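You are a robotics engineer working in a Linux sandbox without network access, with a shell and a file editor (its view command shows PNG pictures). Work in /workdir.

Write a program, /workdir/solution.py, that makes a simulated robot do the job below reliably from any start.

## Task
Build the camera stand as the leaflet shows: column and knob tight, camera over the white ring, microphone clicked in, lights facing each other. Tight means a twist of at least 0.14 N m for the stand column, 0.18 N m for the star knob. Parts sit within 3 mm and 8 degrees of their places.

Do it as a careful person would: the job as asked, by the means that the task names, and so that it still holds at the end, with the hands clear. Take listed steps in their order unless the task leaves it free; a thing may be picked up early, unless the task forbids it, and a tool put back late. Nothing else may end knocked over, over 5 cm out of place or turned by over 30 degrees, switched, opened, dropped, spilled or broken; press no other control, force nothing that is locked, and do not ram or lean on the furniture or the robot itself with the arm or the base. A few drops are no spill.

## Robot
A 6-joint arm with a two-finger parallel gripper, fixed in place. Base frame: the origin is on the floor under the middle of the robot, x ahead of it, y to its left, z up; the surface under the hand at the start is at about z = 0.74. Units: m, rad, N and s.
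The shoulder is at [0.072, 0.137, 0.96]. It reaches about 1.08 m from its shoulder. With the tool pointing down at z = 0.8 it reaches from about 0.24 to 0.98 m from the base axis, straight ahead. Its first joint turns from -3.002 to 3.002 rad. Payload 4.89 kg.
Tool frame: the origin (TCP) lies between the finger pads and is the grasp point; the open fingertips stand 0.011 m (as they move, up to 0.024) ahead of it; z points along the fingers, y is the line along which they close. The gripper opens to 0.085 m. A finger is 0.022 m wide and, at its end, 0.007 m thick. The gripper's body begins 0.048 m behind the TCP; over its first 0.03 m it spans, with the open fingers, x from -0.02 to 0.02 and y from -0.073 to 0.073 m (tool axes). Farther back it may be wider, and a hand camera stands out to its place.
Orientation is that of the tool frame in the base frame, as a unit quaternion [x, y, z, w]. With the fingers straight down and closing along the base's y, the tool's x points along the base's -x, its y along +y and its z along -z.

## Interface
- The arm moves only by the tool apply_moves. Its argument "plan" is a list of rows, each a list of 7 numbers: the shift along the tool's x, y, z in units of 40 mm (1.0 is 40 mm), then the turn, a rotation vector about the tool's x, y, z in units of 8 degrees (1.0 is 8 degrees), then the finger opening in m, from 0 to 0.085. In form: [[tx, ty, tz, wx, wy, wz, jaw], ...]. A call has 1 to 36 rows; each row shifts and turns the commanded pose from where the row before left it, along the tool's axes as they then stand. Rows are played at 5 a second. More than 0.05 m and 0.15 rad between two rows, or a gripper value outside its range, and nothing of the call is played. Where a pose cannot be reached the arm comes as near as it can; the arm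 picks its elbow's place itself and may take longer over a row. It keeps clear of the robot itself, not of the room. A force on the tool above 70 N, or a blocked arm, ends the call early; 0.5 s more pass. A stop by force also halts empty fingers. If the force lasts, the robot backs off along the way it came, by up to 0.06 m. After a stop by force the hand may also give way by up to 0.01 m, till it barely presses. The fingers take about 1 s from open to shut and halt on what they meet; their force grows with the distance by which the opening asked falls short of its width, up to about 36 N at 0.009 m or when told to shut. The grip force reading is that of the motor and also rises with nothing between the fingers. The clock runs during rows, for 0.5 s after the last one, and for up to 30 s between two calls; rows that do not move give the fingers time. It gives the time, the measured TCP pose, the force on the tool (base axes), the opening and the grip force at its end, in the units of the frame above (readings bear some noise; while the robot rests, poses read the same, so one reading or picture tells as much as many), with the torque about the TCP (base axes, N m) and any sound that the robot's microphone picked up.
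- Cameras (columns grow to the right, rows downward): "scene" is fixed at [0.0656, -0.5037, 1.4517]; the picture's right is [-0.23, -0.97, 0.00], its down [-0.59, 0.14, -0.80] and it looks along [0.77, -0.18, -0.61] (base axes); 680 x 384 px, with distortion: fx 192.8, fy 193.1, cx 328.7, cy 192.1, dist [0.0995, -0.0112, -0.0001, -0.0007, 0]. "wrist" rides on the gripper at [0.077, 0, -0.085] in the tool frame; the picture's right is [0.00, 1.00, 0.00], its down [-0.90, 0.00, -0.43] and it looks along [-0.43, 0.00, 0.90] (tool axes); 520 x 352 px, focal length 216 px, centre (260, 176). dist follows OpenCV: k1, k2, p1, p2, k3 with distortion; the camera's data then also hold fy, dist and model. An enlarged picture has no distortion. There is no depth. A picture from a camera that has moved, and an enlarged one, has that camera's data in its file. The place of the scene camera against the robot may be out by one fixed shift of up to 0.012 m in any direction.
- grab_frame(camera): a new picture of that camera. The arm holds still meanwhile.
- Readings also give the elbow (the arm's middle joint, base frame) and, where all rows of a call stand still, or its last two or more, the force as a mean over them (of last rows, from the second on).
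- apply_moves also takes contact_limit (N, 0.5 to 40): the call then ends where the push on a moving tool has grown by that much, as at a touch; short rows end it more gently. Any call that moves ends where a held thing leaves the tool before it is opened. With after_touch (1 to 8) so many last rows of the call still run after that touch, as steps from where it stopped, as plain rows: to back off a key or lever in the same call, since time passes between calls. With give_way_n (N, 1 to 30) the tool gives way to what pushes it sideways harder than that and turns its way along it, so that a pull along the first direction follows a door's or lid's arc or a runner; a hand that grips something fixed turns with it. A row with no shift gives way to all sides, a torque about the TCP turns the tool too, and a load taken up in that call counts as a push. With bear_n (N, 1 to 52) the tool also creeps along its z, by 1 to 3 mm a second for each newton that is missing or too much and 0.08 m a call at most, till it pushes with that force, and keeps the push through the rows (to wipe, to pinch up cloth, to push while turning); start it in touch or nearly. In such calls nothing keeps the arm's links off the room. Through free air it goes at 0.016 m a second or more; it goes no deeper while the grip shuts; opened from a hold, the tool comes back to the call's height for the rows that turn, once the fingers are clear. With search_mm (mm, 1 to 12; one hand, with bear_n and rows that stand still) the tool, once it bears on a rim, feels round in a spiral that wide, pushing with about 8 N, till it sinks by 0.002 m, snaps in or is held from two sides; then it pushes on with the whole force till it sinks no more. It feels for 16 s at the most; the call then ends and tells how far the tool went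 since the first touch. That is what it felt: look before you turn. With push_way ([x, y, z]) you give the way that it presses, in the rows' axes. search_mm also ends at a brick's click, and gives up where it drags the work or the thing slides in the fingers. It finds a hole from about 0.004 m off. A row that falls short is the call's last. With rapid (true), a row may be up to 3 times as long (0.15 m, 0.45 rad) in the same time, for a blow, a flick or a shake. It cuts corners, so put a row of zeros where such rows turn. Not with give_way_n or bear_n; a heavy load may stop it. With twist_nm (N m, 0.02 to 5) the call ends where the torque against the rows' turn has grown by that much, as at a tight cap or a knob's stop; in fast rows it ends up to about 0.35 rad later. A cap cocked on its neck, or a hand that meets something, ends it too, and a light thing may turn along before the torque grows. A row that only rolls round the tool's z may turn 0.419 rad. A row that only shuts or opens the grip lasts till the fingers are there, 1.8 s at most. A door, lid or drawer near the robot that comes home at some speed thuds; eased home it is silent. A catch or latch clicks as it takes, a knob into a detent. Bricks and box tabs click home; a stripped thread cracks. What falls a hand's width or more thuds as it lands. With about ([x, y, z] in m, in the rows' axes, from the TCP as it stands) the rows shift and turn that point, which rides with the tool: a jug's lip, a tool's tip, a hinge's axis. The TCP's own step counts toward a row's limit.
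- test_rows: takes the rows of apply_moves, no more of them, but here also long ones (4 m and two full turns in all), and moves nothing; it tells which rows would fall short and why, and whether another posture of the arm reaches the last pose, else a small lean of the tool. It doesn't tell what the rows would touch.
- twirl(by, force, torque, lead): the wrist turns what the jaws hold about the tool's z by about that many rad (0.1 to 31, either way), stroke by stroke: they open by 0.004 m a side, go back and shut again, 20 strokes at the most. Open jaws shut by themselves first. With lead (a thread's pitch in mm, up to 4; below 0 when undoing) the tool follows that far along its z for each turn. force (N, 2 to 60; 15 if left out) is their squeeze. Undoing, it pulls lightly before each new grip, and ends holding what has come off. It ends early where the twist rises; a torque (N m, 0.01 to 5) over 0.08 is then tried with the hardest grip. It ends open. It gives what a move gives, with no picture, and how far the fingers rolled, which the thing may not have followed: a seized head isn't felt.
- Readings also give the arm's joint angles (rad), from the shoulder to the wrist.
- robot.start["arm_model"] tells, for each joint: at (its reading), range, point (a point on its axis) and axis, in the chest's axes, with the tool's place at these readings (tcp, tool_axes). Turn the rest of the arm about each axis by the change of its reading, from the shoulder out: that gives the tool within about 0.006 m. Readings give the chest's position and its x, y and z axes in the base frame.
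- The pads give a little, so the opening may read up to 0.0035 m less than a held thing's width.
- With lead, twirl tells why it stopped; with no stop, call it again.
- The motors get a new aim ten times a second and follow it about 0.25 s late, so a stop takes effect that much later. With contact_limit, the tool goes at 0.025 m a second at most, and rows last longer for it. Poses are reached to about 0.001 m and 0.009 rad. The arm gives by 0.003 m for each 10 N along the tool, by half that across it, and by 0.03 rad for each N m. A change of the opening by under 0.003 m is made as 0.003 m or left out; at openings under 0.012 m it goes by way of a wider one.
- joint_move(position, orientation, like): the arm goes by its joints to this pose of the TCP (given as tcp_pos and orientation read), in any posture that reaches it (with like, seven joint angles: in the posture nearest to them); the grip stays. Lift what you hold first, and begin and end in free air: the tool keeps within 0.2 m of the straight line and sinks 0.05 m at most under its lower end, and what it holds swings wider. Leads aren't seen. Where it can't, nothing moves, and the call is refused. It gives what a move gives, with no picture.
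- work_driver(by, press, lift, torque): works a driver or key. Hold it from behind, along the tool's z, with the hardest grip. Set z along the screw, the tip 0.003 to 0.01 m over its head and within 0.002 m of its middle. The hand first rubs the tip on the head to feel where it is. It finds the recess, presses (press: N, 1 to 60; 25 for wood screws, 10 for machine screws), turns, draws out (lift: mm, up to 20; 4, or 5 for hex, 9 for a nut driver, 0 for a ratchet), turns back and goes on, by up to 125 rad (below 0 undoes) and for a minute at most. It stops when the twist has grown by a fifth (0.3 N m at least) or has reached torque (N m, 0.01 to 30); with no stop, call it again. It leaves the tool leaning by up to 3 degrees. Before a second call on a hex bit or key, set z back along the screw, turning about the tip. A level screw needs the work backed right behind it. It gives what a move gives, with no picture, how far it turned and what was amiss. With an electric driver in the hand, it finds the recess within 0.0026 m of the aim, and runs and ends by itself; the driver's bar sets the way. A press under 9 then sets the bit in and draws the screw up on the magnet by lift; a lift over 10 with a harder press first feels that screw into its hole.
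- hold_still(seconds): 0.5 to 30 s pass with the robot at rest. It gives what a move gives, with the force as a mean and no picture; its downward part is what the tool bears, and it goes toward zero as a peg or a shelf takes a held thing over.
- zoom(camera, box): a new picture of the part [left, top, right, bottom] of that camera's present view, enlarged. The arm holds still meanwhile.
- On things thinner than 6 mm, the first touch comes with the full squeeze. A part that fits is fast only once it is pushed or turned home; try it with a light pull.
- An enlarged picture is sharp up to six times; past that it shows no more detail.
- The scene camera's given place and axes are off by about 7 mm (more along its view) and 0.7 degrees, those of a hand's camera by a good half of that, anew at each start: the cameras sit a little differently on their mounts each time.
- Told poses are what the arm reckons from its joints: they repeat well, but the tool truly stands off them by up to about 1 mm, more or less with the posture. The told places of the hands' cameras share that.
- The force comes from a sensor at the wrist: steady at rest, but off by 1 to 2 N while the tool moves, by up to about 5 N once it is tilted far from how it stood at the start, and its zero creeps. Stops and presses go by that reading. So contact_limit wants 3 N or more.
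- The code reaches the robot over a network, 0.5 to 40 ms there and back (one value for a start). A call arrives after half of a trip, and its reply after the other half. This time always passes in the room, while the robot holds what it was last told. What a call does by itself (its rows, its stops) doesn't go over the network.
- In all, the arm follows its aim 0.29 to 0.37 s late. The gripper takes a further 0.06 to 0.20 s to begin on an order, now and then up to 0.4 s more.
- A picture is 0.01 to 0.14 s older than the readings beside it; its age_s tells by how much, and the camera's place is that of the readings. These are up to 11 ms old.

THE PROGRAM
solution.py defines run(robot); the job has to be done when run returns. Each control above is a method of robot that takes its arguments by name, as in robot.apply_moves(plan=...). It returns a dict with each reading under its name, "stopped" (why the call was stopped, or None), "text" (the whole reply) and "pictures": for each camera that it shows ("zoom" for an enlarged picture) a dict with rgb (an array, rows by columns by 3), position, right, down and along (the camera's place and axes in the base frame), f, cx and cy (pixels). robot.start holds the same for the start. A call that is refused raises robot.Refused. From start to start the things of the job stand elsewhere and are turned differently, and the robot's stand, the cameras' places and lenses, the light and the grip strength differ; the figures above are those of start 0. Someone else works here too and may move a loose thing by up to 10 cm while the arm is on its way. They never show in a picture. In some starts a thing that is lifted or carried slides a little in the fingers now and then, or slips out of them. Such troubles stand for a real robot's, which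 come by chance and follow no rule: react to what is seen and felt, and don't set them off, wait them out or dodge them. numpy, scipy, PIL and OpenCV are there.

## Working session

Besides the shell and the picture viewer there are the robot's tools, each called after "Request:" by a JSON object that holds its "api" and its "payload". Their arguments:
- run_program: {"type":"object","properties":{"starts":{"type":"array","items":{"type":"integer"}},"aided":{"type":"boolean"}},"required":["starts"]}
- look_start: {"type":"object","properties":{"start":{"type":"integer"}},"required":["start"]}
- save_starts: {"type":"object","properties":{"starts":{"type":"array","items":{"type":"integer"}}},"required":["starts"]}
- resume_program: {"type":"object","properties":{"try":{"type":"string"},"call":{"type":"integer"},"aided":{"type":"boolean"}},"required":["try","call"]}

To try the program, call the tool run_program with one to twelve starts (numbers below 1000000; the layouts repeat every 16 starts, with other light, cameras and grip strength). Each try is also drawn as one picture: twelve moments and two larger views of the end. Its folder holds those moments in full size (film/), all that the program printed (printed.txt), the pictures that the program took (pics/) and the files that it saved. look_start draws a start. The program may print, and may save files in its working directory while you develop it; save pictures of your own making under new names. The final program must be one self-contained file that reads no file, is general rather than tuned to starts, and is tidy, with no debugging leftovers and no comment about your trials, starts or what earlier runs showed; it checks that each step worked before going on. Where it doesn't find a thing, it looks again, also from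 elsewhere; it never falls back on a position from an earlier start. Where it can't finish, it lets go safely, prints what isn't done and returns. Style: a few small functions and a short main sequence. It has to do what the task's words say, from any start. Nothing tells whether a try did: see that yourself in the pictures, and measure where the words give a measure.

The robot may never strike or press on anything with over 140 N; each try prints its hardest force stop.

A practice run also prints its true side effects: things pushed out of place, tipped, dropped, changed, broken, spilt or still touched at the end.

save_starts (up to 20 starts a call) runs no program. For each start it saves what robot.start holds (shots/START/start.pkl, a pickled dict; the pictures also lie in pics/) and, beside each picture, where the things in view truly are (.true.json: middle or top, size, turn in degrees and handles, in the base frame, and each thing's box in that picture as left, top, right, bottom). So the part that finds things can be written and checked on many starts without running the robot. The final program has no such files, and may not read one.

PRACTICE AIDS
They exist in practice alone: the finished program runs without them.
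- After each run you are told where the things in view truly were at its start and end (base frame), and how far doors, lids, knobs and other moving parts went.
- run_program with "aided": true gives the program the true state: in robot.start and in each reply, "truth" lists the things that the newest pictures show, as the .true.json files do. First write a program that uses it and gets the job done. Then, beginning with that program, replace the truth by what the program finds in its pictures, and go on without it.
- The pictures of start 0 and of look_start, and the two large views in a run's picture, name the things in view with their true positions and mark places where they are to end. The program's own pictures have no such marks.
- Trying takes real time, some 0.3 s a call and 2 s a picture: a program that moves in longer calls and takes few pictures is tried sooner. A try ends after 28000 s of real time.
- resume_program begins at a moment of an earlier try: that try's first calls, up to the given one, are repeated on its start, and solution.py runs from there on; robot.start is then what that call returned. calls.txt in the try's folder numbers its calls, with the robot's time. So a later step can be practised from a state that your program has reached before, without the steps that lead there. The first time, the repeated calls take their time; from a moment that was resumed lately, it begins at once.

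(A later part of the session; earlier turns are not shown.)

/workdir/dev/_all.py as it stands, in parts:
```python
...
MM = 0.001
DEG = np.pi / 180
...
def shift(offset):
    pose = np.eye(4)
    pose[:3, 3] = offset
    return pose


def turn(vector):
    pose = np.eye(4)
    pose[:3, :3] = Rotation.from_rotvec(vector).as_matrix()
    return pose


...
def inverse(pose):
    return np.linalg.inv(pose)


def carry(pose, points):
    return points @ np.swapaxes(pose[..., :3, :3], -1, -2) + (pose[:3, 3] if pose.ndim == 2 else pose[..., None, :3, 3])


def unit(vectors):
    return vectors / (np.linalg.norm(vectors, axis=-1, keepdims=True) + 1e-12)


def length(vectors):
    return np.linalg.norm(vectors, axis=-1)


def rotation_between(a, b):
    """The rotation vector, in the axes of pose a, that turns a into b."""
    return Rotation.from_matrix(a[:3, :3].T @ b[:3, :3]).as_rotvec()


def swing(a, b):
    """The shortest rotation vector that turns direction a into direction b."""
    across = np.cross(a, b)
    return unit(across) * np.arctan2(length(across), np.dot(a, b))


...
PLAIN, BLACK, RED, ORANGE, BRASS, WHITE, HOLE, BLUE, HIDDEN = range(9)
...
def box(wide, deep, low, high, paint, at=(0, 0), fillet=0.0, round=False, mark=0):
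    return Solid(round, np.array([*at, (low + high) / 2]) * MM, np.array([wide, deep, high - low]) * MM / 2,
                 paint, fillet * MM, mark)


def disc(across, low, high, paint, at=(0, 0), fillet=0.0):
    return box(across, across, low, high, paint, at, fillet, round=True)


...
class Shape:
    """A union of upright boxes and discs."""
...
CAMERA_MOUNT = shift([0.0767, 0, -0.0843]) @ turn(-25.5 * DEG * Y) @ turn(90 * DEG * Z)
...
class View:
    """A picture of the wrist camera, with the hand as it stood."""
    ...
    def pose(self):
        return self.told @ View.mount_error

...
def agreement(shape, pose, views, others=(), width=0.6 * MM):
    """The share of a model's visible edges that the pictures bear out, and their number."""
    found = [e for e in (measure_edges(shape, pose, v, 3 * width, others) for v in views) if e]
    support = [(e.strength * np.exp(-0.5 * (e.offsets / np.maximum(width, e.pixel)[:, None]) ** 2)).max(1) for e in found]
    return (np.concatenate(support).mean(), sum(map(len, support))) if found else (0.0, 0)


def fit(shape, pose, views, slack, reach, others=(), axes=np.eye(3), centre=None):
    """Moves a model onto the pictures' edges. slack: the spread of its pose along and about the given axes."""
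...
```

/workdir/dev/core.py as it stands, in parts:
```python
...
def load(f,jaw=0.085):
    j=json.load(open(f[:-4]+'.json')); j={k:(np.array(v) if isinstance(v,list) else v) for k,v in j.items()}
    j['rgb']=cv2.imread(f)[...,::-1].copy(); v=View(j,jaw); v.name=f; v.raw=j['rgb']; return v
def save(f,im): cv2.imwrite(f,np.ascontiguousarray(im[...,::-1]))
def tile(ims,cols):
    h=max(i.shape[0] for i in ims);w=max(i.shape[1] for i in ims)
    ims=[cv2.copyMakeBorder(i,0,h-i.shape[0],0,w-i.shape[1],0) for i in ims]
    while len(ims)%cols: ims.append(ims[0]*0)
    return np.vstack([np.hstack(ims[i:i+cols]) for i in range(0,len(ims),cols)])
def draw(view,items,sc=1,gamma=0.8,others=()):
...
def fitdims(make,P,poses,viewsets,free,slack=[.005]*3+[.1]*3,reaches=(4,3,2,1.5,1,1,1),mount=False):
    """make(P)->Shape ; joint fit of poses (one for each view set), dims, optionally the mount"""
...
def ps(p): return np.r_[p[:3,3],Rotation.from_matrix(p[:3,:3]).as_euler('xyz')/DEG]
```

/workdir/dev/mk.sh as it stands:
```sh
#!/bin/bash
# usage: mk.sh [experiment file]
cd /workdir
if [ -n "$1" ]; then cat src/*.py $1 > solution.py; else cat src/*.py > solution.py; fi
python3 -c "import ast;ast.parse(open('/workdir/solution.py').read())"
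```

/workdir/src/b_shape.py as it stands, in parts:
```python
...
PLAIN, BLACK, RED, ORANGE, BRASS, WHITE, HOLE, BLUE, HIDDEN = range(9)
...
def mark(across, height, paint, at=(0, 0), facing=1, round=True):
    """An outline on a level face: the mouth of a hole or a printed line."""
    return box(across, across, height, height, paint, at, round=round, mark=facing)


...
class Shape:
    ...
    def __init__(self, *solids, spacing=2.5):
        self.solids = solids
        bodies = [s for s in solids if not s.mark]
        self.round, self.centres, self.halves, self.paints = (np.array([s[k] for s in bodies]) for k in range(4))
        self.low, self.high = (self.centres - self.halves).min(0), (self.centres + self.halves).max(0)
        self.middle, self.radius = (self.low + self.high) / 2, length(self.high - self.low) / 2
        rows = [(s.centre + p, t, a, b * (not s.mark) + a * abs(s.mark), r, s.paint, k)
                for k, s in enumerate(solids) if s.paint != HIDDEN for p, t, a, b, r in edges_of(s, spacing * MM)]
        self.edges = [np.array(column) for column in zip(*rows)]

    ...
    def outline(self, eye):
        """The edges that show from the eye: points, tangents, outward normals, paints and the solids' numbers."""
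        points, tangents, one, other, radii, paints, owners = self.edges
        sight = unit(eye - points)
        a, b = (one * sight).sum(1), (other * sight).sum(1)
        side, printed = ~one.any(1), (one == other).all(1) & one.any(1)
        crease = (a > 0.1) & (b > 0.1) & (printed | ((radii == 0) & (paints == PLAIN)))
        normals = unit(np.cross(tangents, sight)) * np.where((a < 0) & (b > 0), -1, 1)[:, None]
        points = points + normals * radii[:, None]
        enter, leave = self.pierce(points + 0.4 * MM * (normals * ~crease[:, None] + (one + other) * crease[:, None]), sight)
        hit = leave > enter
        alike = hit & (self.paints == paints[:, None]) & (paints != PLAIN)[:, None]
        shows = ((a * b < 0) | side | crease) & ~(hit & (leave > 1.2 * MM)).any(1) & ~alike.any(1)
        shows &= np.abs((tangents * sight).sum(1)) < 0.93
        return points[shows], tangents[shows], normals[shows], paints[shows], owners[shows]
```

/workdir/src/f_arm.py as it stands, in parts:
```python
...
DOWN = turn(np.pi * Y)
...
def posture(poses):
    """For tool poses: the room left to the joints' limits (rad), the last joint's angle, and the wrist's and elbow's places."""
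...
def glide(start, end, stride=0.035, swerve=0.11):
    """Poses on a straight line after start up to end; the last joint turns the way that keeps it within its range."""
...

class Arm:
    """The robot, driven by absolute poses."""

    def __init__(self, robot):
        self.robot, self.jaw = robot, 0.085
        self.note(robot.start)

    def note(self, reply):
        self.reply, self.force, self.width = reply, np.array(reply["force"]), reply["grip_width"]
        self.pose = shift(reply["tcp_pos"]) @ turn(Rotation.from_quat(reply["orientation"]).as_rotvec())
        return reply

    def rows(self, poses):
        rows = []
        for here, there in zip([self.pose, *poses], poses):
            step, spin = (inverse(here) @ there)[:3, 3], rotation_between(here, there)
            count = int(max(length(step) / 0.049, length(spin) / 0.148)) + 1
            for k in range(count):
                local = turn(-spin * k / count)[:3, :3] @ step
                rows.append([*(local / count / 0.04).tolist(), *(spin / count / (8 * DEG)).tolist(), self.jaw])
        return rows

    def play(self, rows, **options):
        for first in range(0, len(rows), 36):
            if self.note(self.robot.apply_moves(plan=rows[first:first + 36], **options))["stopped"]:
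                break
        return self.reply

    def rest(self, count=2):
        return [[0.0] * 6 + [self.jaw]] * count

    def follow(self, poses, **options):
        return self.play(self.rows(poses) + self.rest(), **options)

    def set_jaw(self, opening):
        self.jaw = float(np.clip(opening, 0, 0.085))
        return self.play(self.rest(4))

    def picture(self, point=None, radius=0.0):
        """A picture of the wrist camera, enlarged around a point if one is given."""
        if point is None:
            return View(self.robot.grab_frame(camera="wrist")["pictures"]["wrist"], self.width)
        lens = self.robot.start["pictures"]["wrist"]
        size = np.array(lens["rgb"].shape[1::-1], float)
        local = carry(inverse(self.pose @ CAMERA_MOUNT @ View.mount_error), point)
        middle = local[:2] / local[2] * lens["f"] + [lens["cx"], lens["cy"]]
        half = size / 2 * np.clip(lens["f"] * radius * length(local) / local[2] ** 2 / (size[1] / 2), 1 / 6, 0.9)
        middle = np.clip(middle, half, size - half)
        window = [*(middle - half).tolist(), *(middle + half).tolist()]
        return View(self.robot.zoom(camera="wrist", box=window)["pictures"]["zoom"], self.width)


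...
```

View /workdir/dev/t.png

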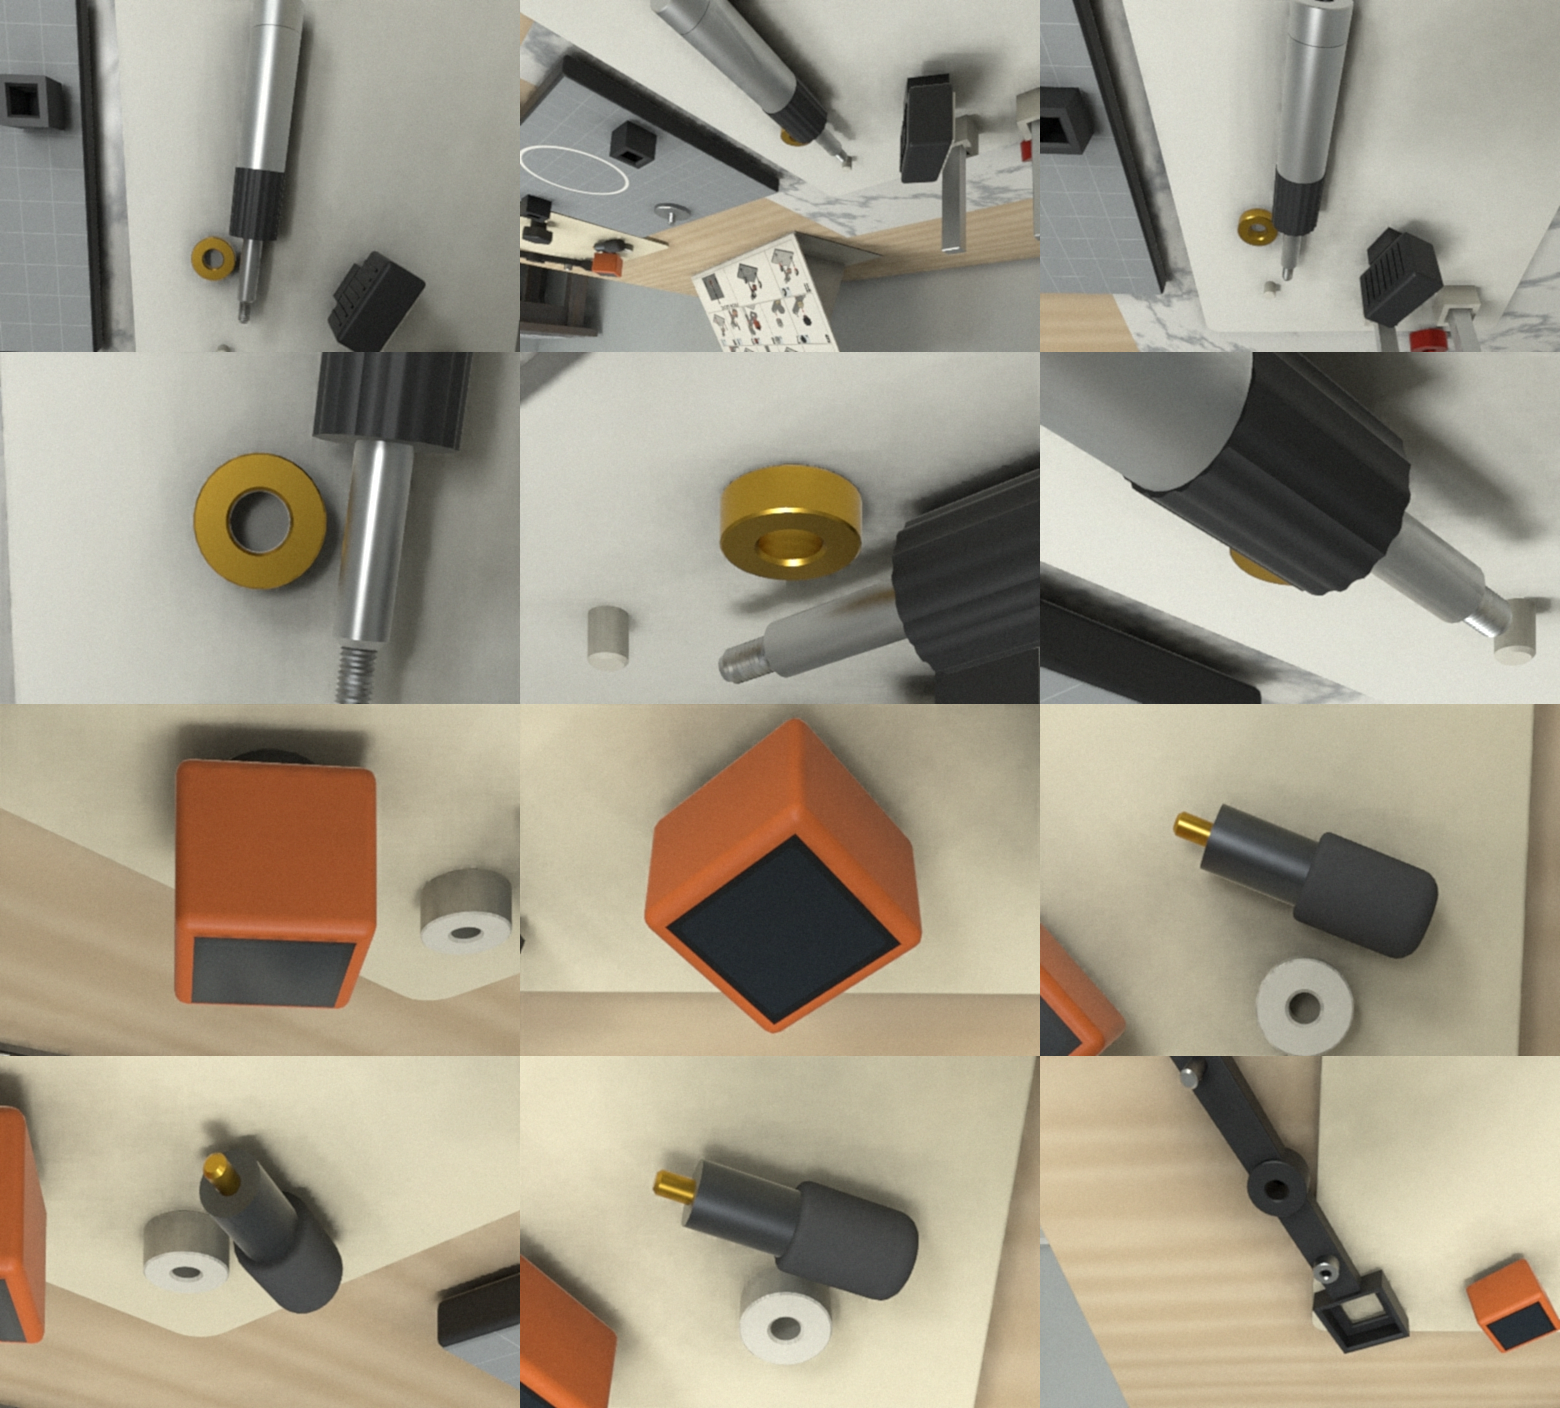

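View /workdir/dev/t2.png

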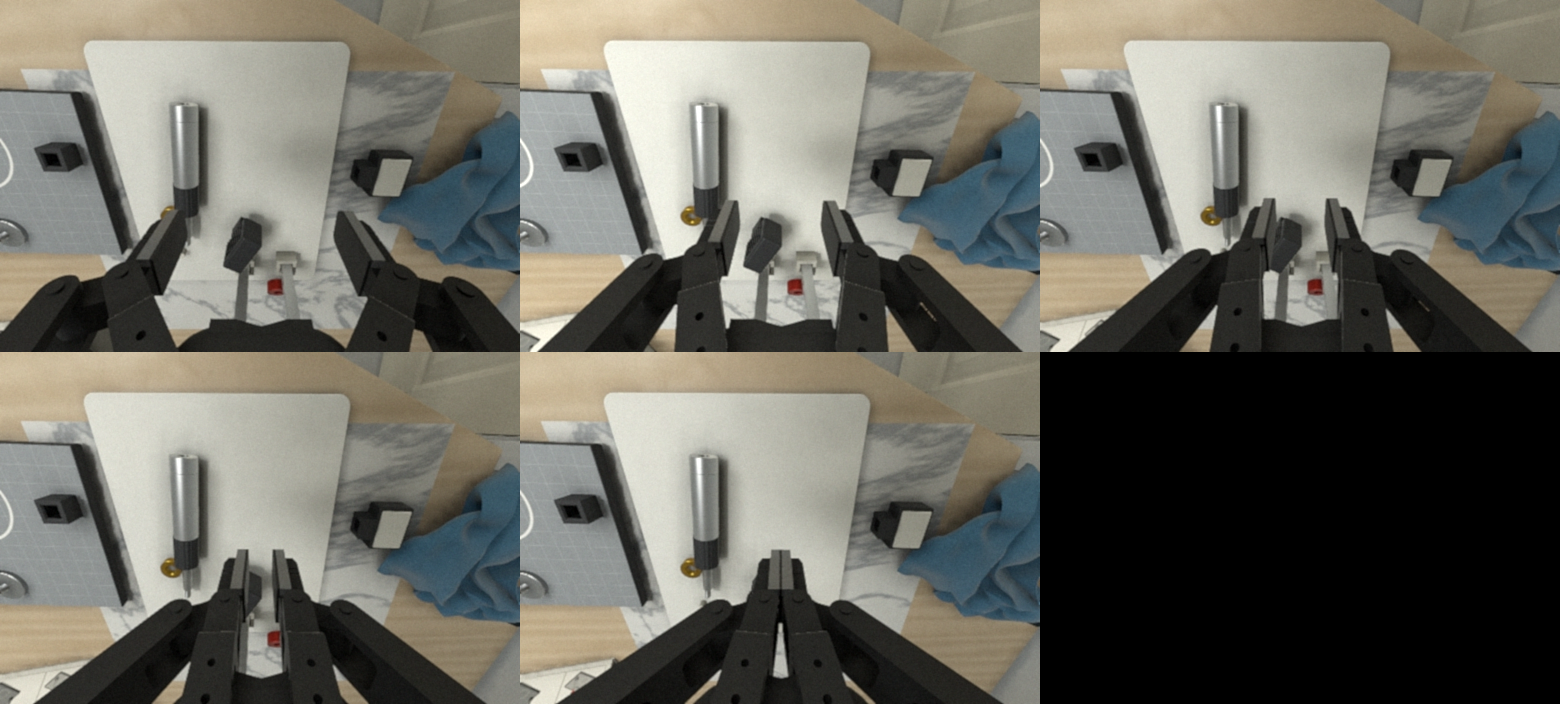

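```bash
cd /workdir/dev; cat > d5.py <<'E'
from core import *
def views(run):
    return [load(f) for f in sorted(glob.glob(f'/workdir/runs/{run}/pics/*.png')) if 'scene' not in f][1:]
V3=views('005_start3');V14=views('006_start14')
for V,run in ((V3,'005_start3'),(V14,'006_start14')):
    m=np.load(f'mf_{run}.npy')
    for v in V: v.told=v.told@m
LIE=turn(np.pi/2*Y)
def best(S,c,R0,views,n=24):
    out=[]
    for k in range(n):
        p=shift(c)@turn(k*2*np.pi/n*Z)@R0@shift(-S.middle)
        p=fit(S,p,views,[.002,.002,.002,.05,.05,.2],5*MM); out.append((agreement(S,p,views,width=1*MM)[0],k,p))
    s,k,p=max(out); print('  best',round(s,2),ps(p)); return p
ims=[]
def job(name,mk,P,free,sets,n=12):
    print(name)
    poses=[];vs=[]
    for c,R0,V in sets:
        p=best(mk(P),c,R0,V,n)
        for v in V: poses.append(p);vs.append([v])
    P,poses=fitdims(mk,P,poses,vs,free,slack=[.0005]*3+[.001]*3,reaches=(3,2,2,1.5,1.5,1,1,1,1))
    print('  ',[round(float(agreement(mk(P),p,v)[0]),2) for p,v in zip(poses,vs)])
    ims.extend([draw(v[0],[(mk(P),p)]) for p,v in zip(poses,vs)][:3])
I=np.eye(4)
job('column',lambda p:Shape(disc(p['d'],0,p['a'],PLAIN),disc(p['e'],p['a'],p['b'],BLACK),disc(p['s'],p['b'],p['c'],PLAIN),disc(p['t'],p['c'],185,PLAIN)),
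    dict(d=28,a=90,b=130,c=171,e=30,s=12,t=8),list('dabcest'),[([.625,.214,.763],LIE,V3[9:12]),([.595,.114,.763],LIE,V14[12:15]+V14[19:20])],24)
job('light',lambda p:Shape(box(p['f'],p['f'],0,p['a'],BLACK),box(54,p['t'],p['b'],56,BLACK,(0,p['y']),fillet=2.5),box(p['w'],2,p['l'],p['u'],WHITE,(0,p['p']))),
    dict(f=26,a=18,b=20,t=24,y=0,w=48,l=23,u=53,p=12),list('fabtywlup'),[([.674,.282,.776],I,V3[18:21]),([.523,.286,.776],I,V3[21:24]),([.669,.182,.776],I,V14[23:27])])
job('knob',lambda p:Shape(disc(p['d'],0,p['a'],BLACK),disc(p['e'],p['a'],30,BLACK,fillet=2)),dict(d=22,a=12,e=40),list('dae'),[([.537,-.352,.763],I,V3[24:27]),([.587,-.367,.763],I,V14[27:30])],1)
job('cube',lambda p:Shape(disc(p['l'],0,p['a'],BLACK),box(p['w'],p['w'],p['a'],p['t'],ORANGE,fillet=3),box(p['s'],p['s'],42,44,BLACK)),dict(l=26,a=4,w=42,t=43.6,s=34),list('lawts'),[([.725,-.437,.77],I,V14[33:35]),([.726,-.405,.77],I,V3[30:33])])
job('mic',lambda p:Shape(disc(p['p'],0,p['a'],BRASS),disc(p['d'],p['a'],p['b'],BLACK),disc(p['e'],p['b'],64,BLACK,fillet=4)),dict(p=6,a=10,d=17,b=36,e=22),list('padbe'),[([.691,-.366,.759],LIE,V14[35:38])],24)
save('t.png',tile(ims,3))
E
time python3 d5.py
```

```text
column
  best 0.68 [  0.707    0.1715   0.7615   1.0403  89.4157 153.137 ]
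  best 0.44 [ 0.5029  0.1219  0.7616  0.6187 89.5287 -3.6015]
{'d': 28.27, 'a': 90.07, 'b': 129.52, 'c': 169.78, 'e': 29.25, 's': 12.22, 't': 9.18}
   [0.63, 0.79, 0.64, 0.4, 0.44, 0.3, 0.38]
light
  best 0.66 [  0.6755   0.2828   0.7477  -1.0078  -0.1492 -61.8131]
  best 0.59 [  0.5252   0.2872   0.7464   0.2806  -1.3174 -20.0489]
  best 0.56 [  0.6687   0.1807   0.746   -1.4993   0.5437 -30.4383]
{'f': 25.95, 'a': 17.44, 'b': 10.05, 't': 25.74, 'y': -0.97, 'w': 48.53, 'l': 18.22, 'u': 51.81, 'p': 12.82}
   [0.71, 0.95, 0.54, 0.83, 0.96, 0.42, 0.87, 0.73, 0.36, 0.4]
knob
  best 0.74 [ 0.5373 -0.3519  0.7485  0.5648 -0.0722 -0.0138]
  best 0.67 [ 0.5872 -0.3663  0.747   1.4687 -1.9968 -0.2654]
{'d': 21.36, 'a': 16.55, 'e': 40.18}
   [0.46, 0.82, 0.75, 0.44, 0.68, 0.54]
cube
  best 0.84 [   0.7244   -0.4369    0.7471   -0.4585   -0.2107 -139.6023]
  best 0.84 [ 0.7265 -0.4043  0.7477  1.4042  0.0249  0.8119]
{'l': 26.0, 'a': 4.16, 'w': 41.21, 't': 41.05, 's': 32.87}
   [0.67, 0.98, 0.79, 0.74, 0.92]
mic
  best 0.65 [   0.6795   -0.3954    0.7573 -177.5701   89.7643 -108.4323]
{'p': 5.59, 'a': 8.8, 'd': 15.47, 'b': 31.18, 'e': 21.94}
   [0.88, 0.7, 0.72]
real	0m9.713s
user	0m9.456s
sys	0m0.423s
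```

View /workdir/dev/t.png

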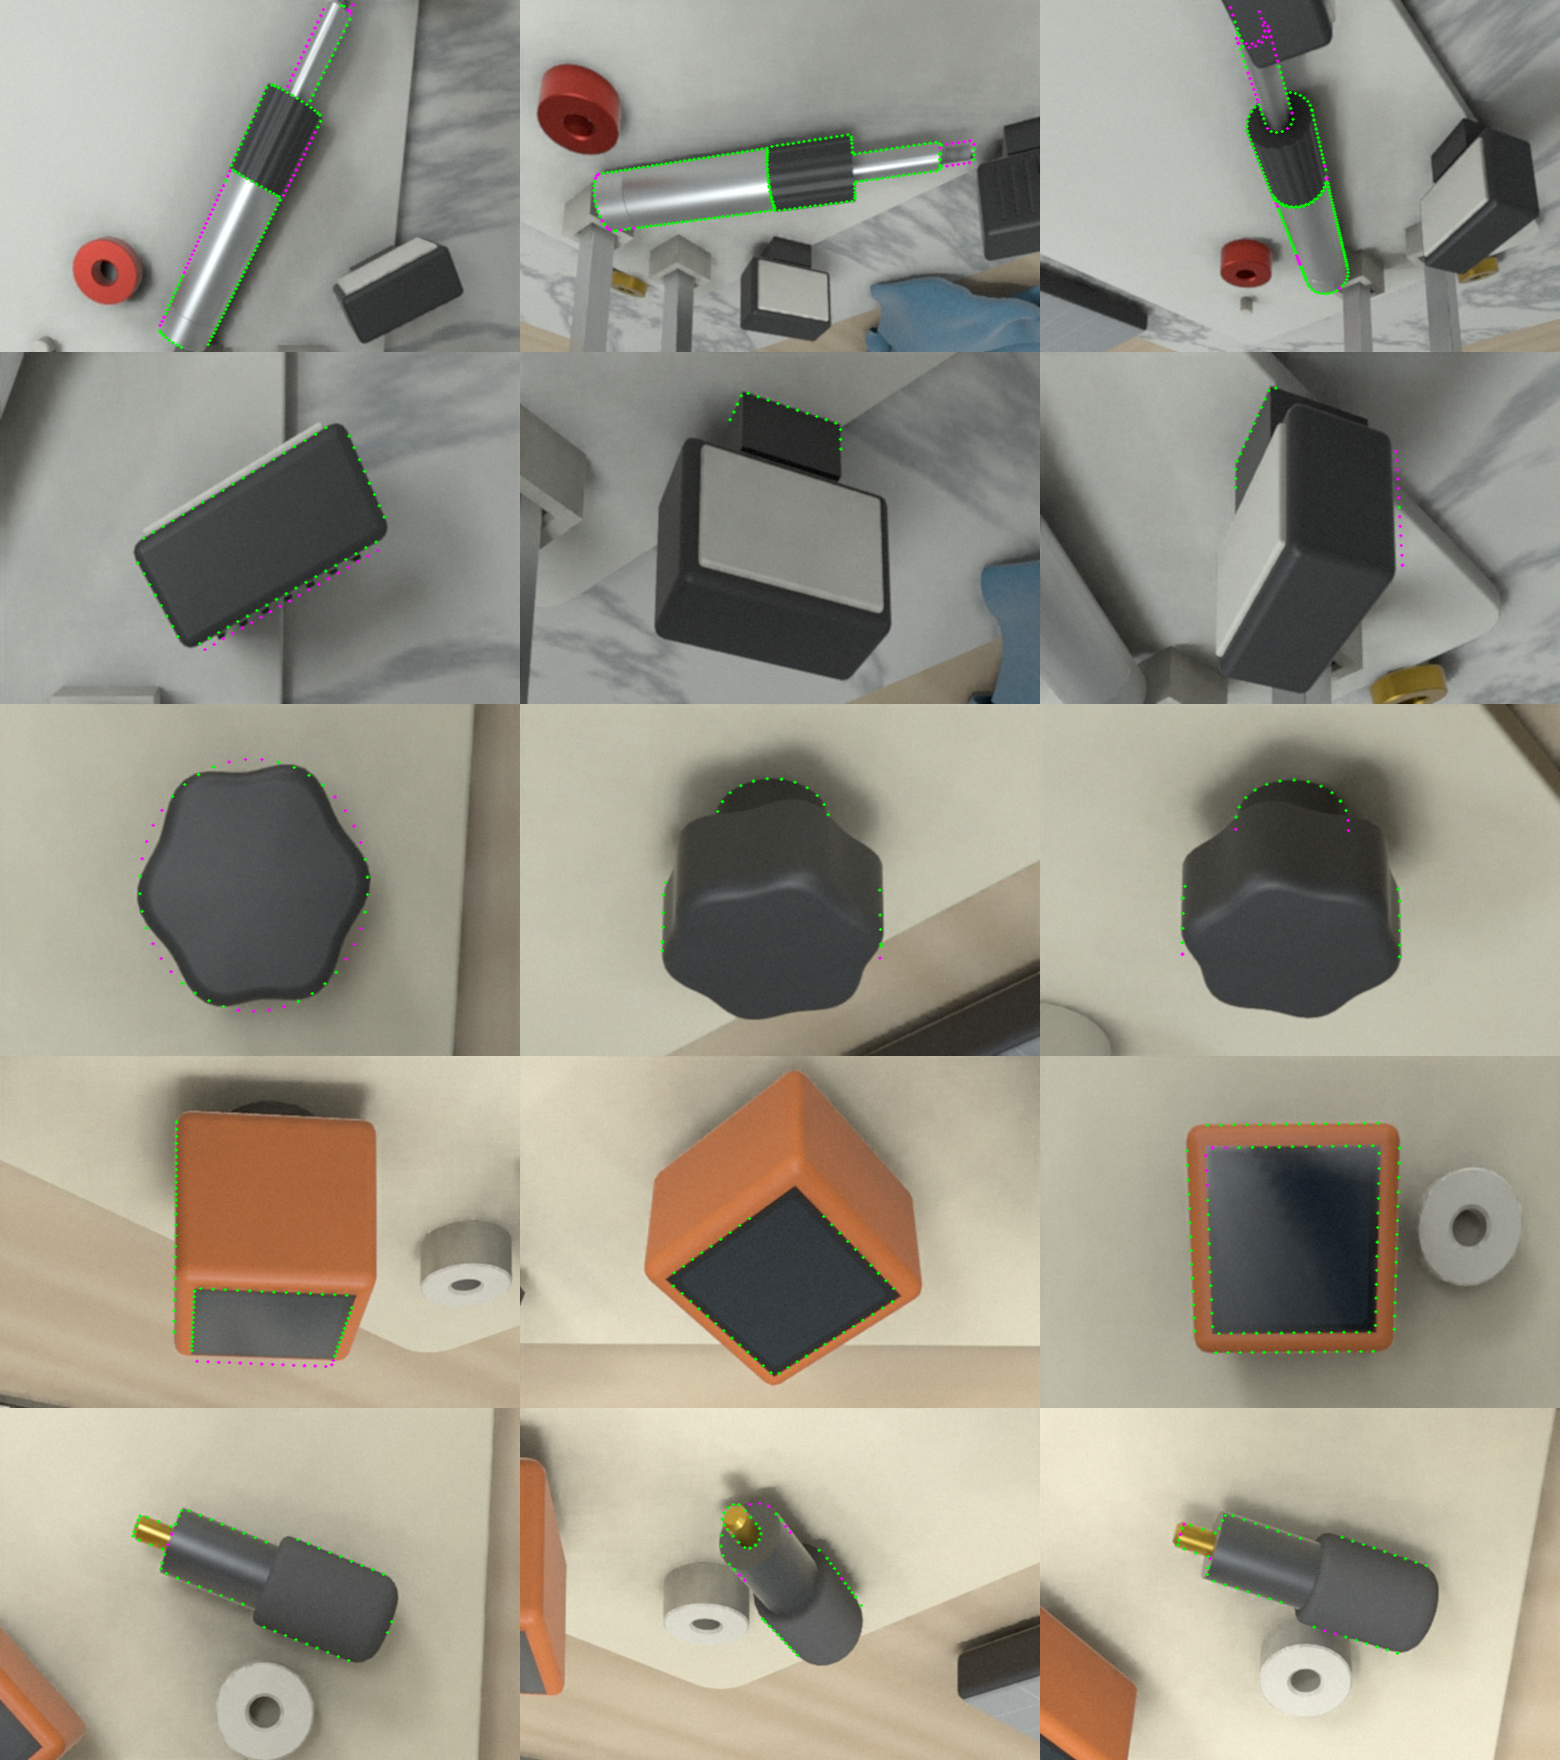

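```bash
cd /workdir; python3 - <<'E'
s=open('src/b_shape.py').read()
s=s.replace("""        self.solids = solids
        bodies = [s for s in solids if not s.mark]
""","""        self.solids = solids = sorted(solids, key=lambda s: abs(s.mark))
        bodies = [s for s in solids if not s.mark]
""")
s=s.replace("        hit = leave > enter\n","        hit = (leave > enter) & (owners[:, None] != np.arange(len(self.round)))\n")
open('src/b_shape.py','w').write(s)
s=open('dev/d5.py').read()
i=s.index("job('column'")
s=s[:i]+'''
job('light',lambda p:Shape(box(p['f'],p['f'],0,p['a'],BLACK),box(p['W'],p['t'],p['b'],p['H'],BLACK,(0,p['y']),fillet=2.5),box(p['w'],2,p['l'],p['u'],WHITE,(0,p['p']),fillet=.9)),
    dict(f=26,a=18,b=20,t=24,y=0,w=48,l=23,u=53,p=-12.5,W=54,H=56),list('fabtywlupH'),[([.674,.282,.776],I,V3[18:21]),([.523,.286,.776],I,V3[21:24]),([.669,.182,.776],I,V14[23:27])])
job('knob',lambda p:Shape(disc(p['d'],0,p['a'],BLACK),disc(p['e'],p['a'],30,BLACK,fillet=2),*[disc(p['l'],p['a'],30,BLACK,(p['r']*np.cos(k*60*DEG),p['r']*np.sin(k*60*DEG)),fillet=2) for k in range(6)]),dict(d=22,a=12,e=37,l=16,r=13),list('daer'),[([.537,-.352,.763],I,V3[24:27]),([.587,-.367,.763],I,V14[27:30])],18)
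job('cube',lambda p:Shape(disc(p['l'],0,p['a'],BLACK),box(p['w'],p['w'],p['a'],p['t'],ORANGE,fillet=3),box(p['s'],p['s'],42,p['u'],BLACK)),dict(l=28,a=6,w=42,t=43.6,s=34,u=44),list('lawtsu'),[([.725,-.437,.77],I,V14[33:35]),([.726,-.405,.77],I,V3[30:33])])
job('mic',lambda p:Shape(disc(p['p'],0,p['a'],BRASS,fillet=1),disc(p['d'],p['a'],p['b']+2,BLACK),disc(p['e'],p['b'],64,BLACK,fillet=4)),dict(p=6,a=9,d=16,b=35,e=22),list('padbe'),[([.691,-.366,.759],LIE,V14[35:38])],24)
job('arm',lambda p:Shape(disc(p['hd'],0,p['hh'],BLACK),mark(p['hm'],p['hh'],HOLE),box(p['w'],p['e']+85,0,p['t'],BLACK,(0,(p['e']-85)/2)),disc(p['pd'],p['t'],34,PLAIN,(0,p['py'])),
   disc(p['jd'],p['t'],p['jh'],PLAIN,(0,p['jy'])),mark(p['jm'],p['jh'],HOLE,(0,p['jy'])),box(52,52,0,p['ch'],BLACK,(0,p['cy']))),dict(hd=32,hh=18,hm=13,w=20,e=86,t=12,pd=8,py=75,jd=14,jh=22,jy=-60,jm=7,ch=18,cy=-115),
   'hd hh hm w e t pd py jd jh jy jm ch cy'.split(),[([.616,-.585,.762],turn(10*DEG*Y),V3[33:36]),([.67,-.579,.764],I,V14[38:39])],36)
save('t.png',tile(ims,3))
'''
s=s.replace("[.002,.002,.002,.05,.05,.2],5*MM","[.002,.002,.002,.05,.05,.2],7*MM")
open('dev/d5.py','w').write(s)
E
cd dev; time python3 d5.py
```

```text
light
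  best 0.71 [  0.6756   0.2829   0.7473   0.6776   0.2408 118.4635]
  best 0.66 [  0.5235   0.286    0.7481  -0.4331  -0.351  161.5581]
  best 0.61 [  0.6683   0.1801   0.7465   1.3219  -0.607  149.9494]
{'f': 26.04, 'a': 16.7, 'b': 16.37, 't': 25.68, 'y': 0.16, 'w': 49.42, 'l': 19.55, 'u': 52.67, 'p': -13.58, 'H': 56.11}
   [0.71, 0.96, 0.66, 0.84, 0.95, 0.63, 0.87, 0.77, 0.68, 0.73]
knob
  best 0.84 [  0.5373  -0.352    0.747   -0.6708   0.2787 -85.2344]
  best 0.84 [  0.5853  -0.3673   0.7469  -0.942    2.5305 -19.8949]
{'d': 20.16, 'a': 12.7, 'e': 37.06, 'r': 12.75}
   [0.97, 0.91, 0.88, 0.94, 0.8, 0.83]
cube
  best 0.75 [   0.7245   -0.437     0.7472   -0.3318   -0.2354 -139.4998]
  best 0.78 [ 0.7265 -0.4045  0.7477  0.0039 -1.1532 90.7501]
{'l': 23.46, 'a': 7.35, 'w': 41.75, 't': 43.58, 's': 33.74, 'u': 43.86}
   [0.75, 0.87, 0.8, 0.87, 0.89]
mic
  best 0.74 [   0.6787   -0.3959    0.7585  173.8409   88.4947 -117.6637]
{'p': 5.8, 'a': 9.02, 'd': 15.46, 'b': 32.39, 'e': 22.03}
   [0.89, 0.69, 0.74]
arm
  best 0.58 [  0.5898  -0.588    0.7449  -1.3406  -9.0944 101.0202]
  best 0.66 [  0.6442  -0.5909   0.7463  -2.4903  -6.4365 120.1617]
{'hd': 32.85, 'hh': 17.53, 'hm': 12.07, 'w': 21.01, 'e': 86.29, 't': 13.53, 'pd': 10.46, 'py': 77.66, 'jd': 16.19, 'jh': 22.82, 'jy': -61.04, 'jm': 4.98, 'ch': 17.27, 'cy': -116.78}
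   [0.72, 0.62, 0.59, 0.76]
real	0m13.781s
user	0m13.521s
sys	0m0.420s
```

View /workdir/dev/t.png

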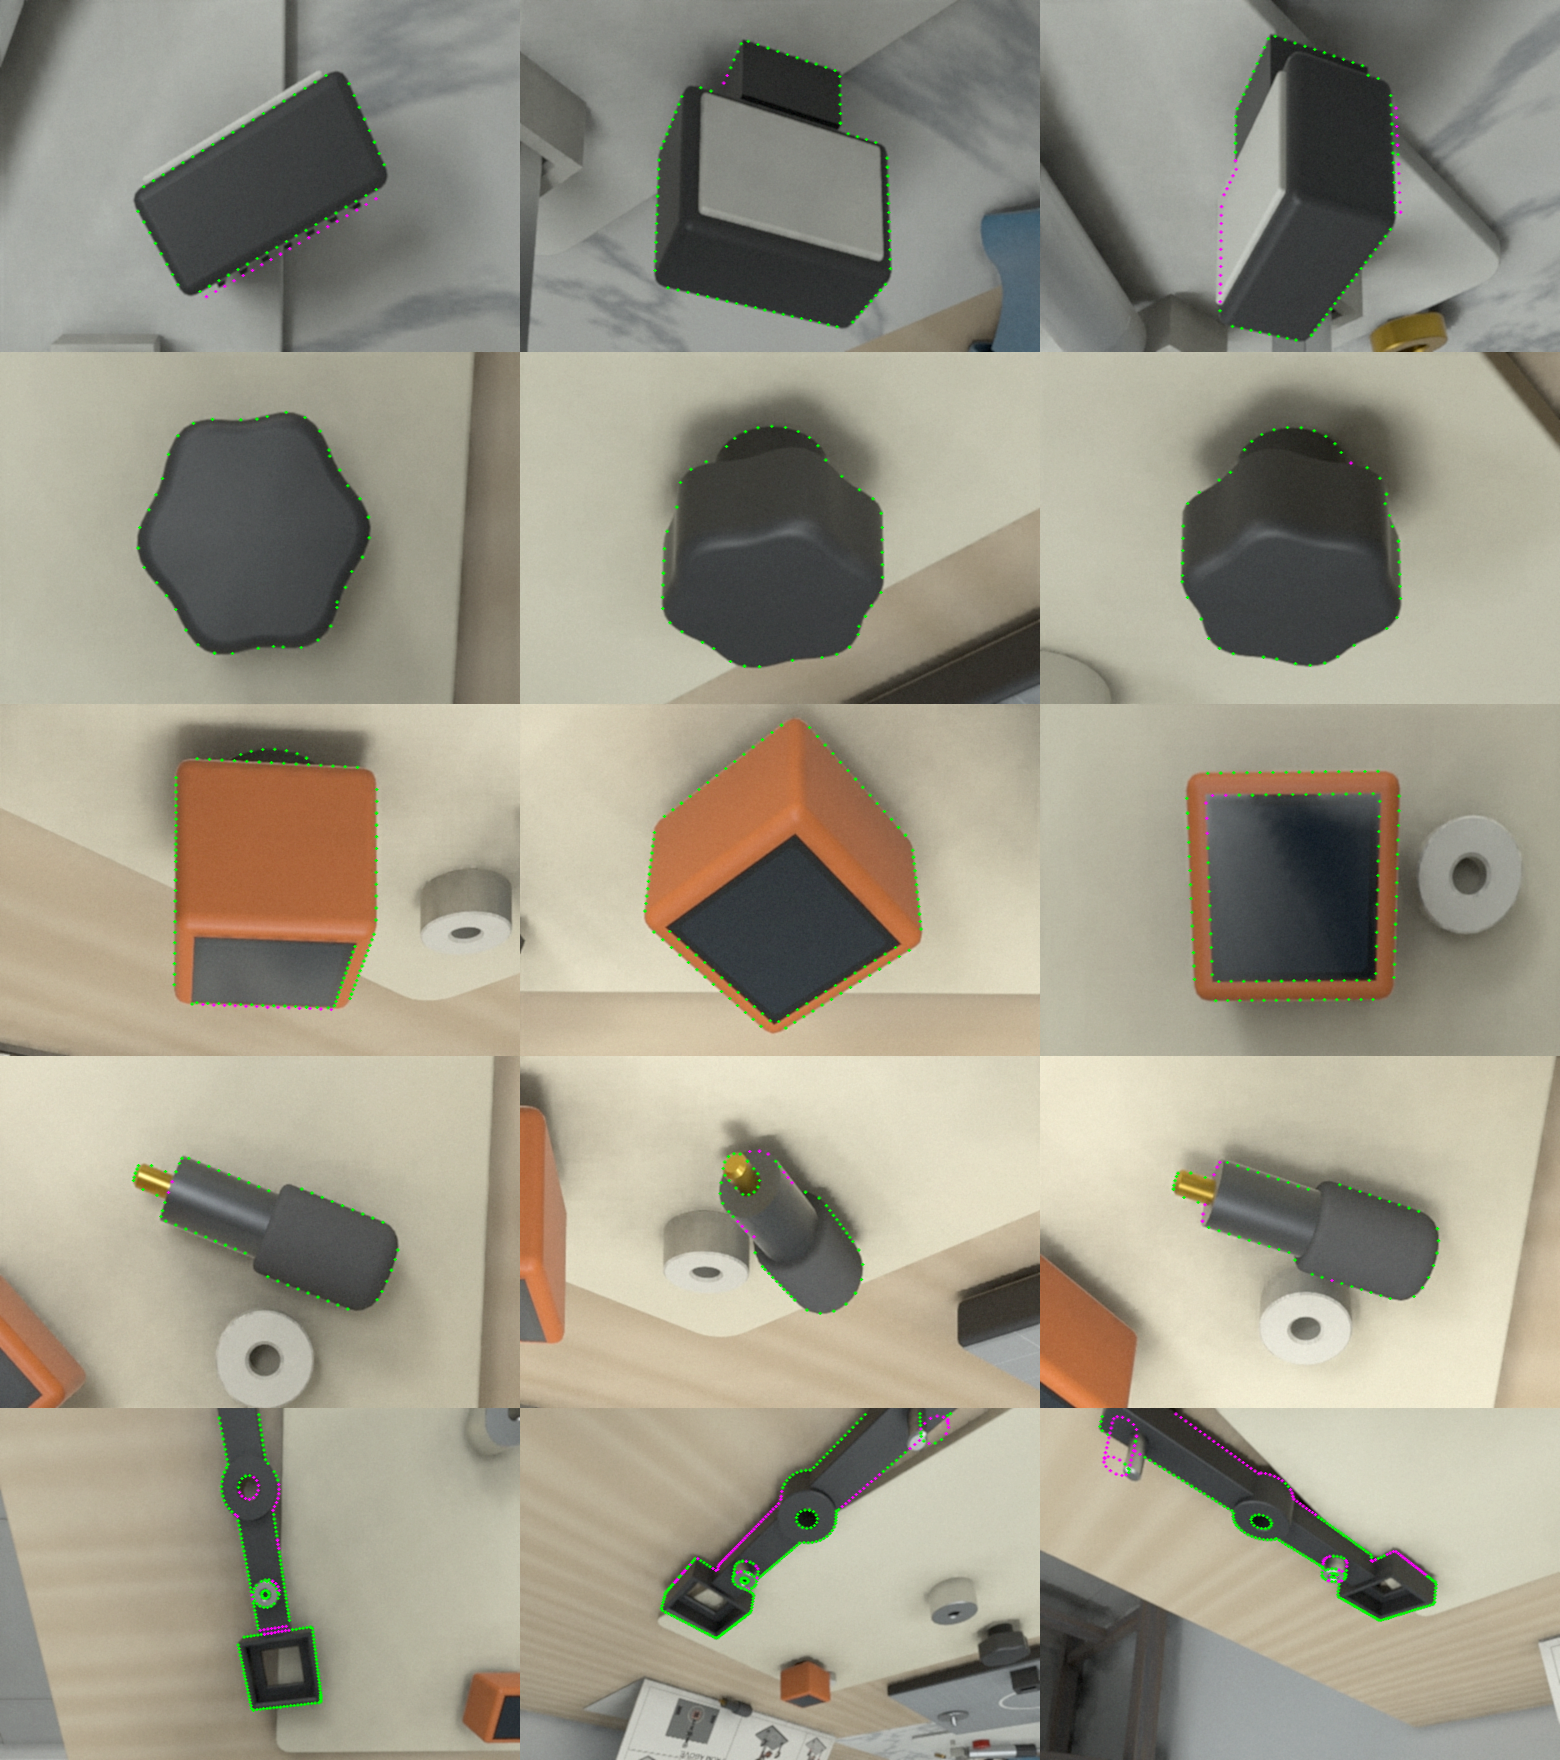

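```bash
cd /workdir; python3 - <<'E'
s=open('src/f_arm.py').read()
i=s.index('class Arm:')
s=s[:i]+'''class Arm:
    """The robot, driven by absolute poses. aim is the pose that it was last told, pose the one that it reads."""

    def __init__(self, robot):
        self.robot, self.jaw = robot, 0.085
        self.note(robot.start)
        self.aim = self.pose

    def note(self, reply):
        self.reply, self.width = reply, reply["grip_width"]
        self.force = np.array(reply.get("mean force", reply["force"]))
        self.pose = shift(reply["tcp_pos"]) @ turn(Rotation.from_quat(reply["orientation"]).as_rotvec())
        return reply

    def rows(self, poses):
        rows = []
        for here, there in zip([self.aim, *poses], poses):
            step, spin = (inverse(here) @ there)[:3, 3], rotation_between(here, there)
            count = int(max(length(step) / 0.049, length(spin) / 0.148)) + 1
            for k in range(count):
                local = turn(-spin * k / count)[:3, :3] @ step
                rows.append([*(local / count / 0.04).tolist(), *(spin / count / (8 * DEG)).tolist(), self.jaw])
        return rows

    def still(self, count):
        return [[0.0] * 6 + [self.jaw]] * count

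    def follow(self, poses, **options):
        """Goes through the poses; tells whether it got to the last one without being stopped."""
        rows = self.rows(poses) + self.still(2)
        for first in range(0, len(rows), 36):
            if self.note(self.robot.apply_moves(plan=rows[first:first + 36], **options))["stopped"]:
                self.aim = self.pose
                return False
        self.aim = poses[-1]
        return True

    def travel(self, poses):
        """Moves through free air, where the reading also corrects the reckoned aim."""
        arrived = self.follow(poses)
        miss = self.pose[:3, 3] - self.aim[:3, 3]
        share = 1.0 if length(miss) > 2.5 * MM else 0.3
        self.aim = shift(share * miss) @ self.aim @ turn(share * rotation_between(self.aim, self.pose))
        return arrived

    def set_jaw(self, opening):
        self.jaw = float(np.clip(opening, 0, 0.085))
        self.note(self.robot.apply_moves(plan=self.still(4)))

    def picture(self, point=None, radius=0.0):
        """A picture of the wrist camera, enlarged around a point if one is given."""
        if point is None:
            return View(self.robot.grab_frame(camera="wrist")["pictures"]["wrist"], self.width)
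        lens = self.robot.start["pictures"]["wrist"]
        size = np.array(lens["rgb"].shape[1::-1], float)
        local = carry(inverse(self.pose @ CAMERA_MOUNT @ View.mount_error), point)
        middle = local[:2] / local[2] * lens["f"] + [lens["cx"], lens["cy"]]
        half = size / 2 * np.clip(lens["f"] * radius * length(local) / local[2] ** 2 / (size[1] / 2), 1 / 6, 0.9)
        middle = np.clip(middle, half, size - half)
        window = [*(middle - half).tolist(), *(middle + half).tolist()]
        return View(self.robot.zoom(camera="wrist", box=window)["pictures"]["zoom"], self.width)


def viewpoints(point, eye, count=24):
    """Tool poses whose camera stands at the eye and sees the point clear of the fingers, rolled all round."""
    sight = shift(eye) @ turn(swing(-Z, unit(point - eye))) @ DOWN
    return np.array([sight @ turn(k * 2 * np.pi / count * Z) @ turn(12 * DEG * Y) @ shift(-CAMERA_MOUNT[:3, 3])
                     for k in range(count)])


'''
open('src/f_arm.py','w').write(s)
E
cat > dev/e3.py <<'E'
def run(robot):
    np.set_printoptions(precision=4,suppress=True,linewidth=200)
    import json
    a=Arm(robot)
    T={}
    def view(P,eye,rad,heading):
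        P=np.array(P);eye=np.array(eye)
        c=viewpoints(P,eye); room=posture(c)[0]
        want=turn(heading*DEG*Z)@DOWN
        cost=np.array([length(rotation_between(want,p)) for p in c])+10*(room<0)
        goal=c[cost.argmin()]
        if cost.min()>10: print('skip',eye); return
        path=glide(a.aim,goal)
        if posture(path)[0].min()<-.1: print('bad path',eye)
        a.travel(path); a.picture(P,rad)
        if length(a.pose[:3,3]-goal[:3,3])>.002 or a.reply['stopped']: print('miss',eye,a.reply['text'])
        for t in a.reply.get('truth',[]): T[t['name']+str(t['centre'])]=t
    H=1.14
    for y in (.3,0,-.3,-.58): view([.62,y*1.05,.75],[.42,y,H],.2,0)
    for x,y in ((.66,-.52),(.78,-.25),(.8,.03),(.76,.3)): view([x+.02,y*1.1,.75],[x,y,H],.18,180)
    b=[np.array(t['centre']) for t in list(T.values())+robot.start['truth'] if t['name']=='camera stand base'][0]
    for h,d in ((180,.3),(90,.36),(0,.3),(-90,.36)): view(b,b+d*Z,.14,h)
    for t in robot.start['truth']: T[t['name']+str(t['centre'])]=t
    json.dump(list(T.values()),open('truth.json','w'))
E
dev/mk.sh dev/e3.py
```

```text
(no output)
```

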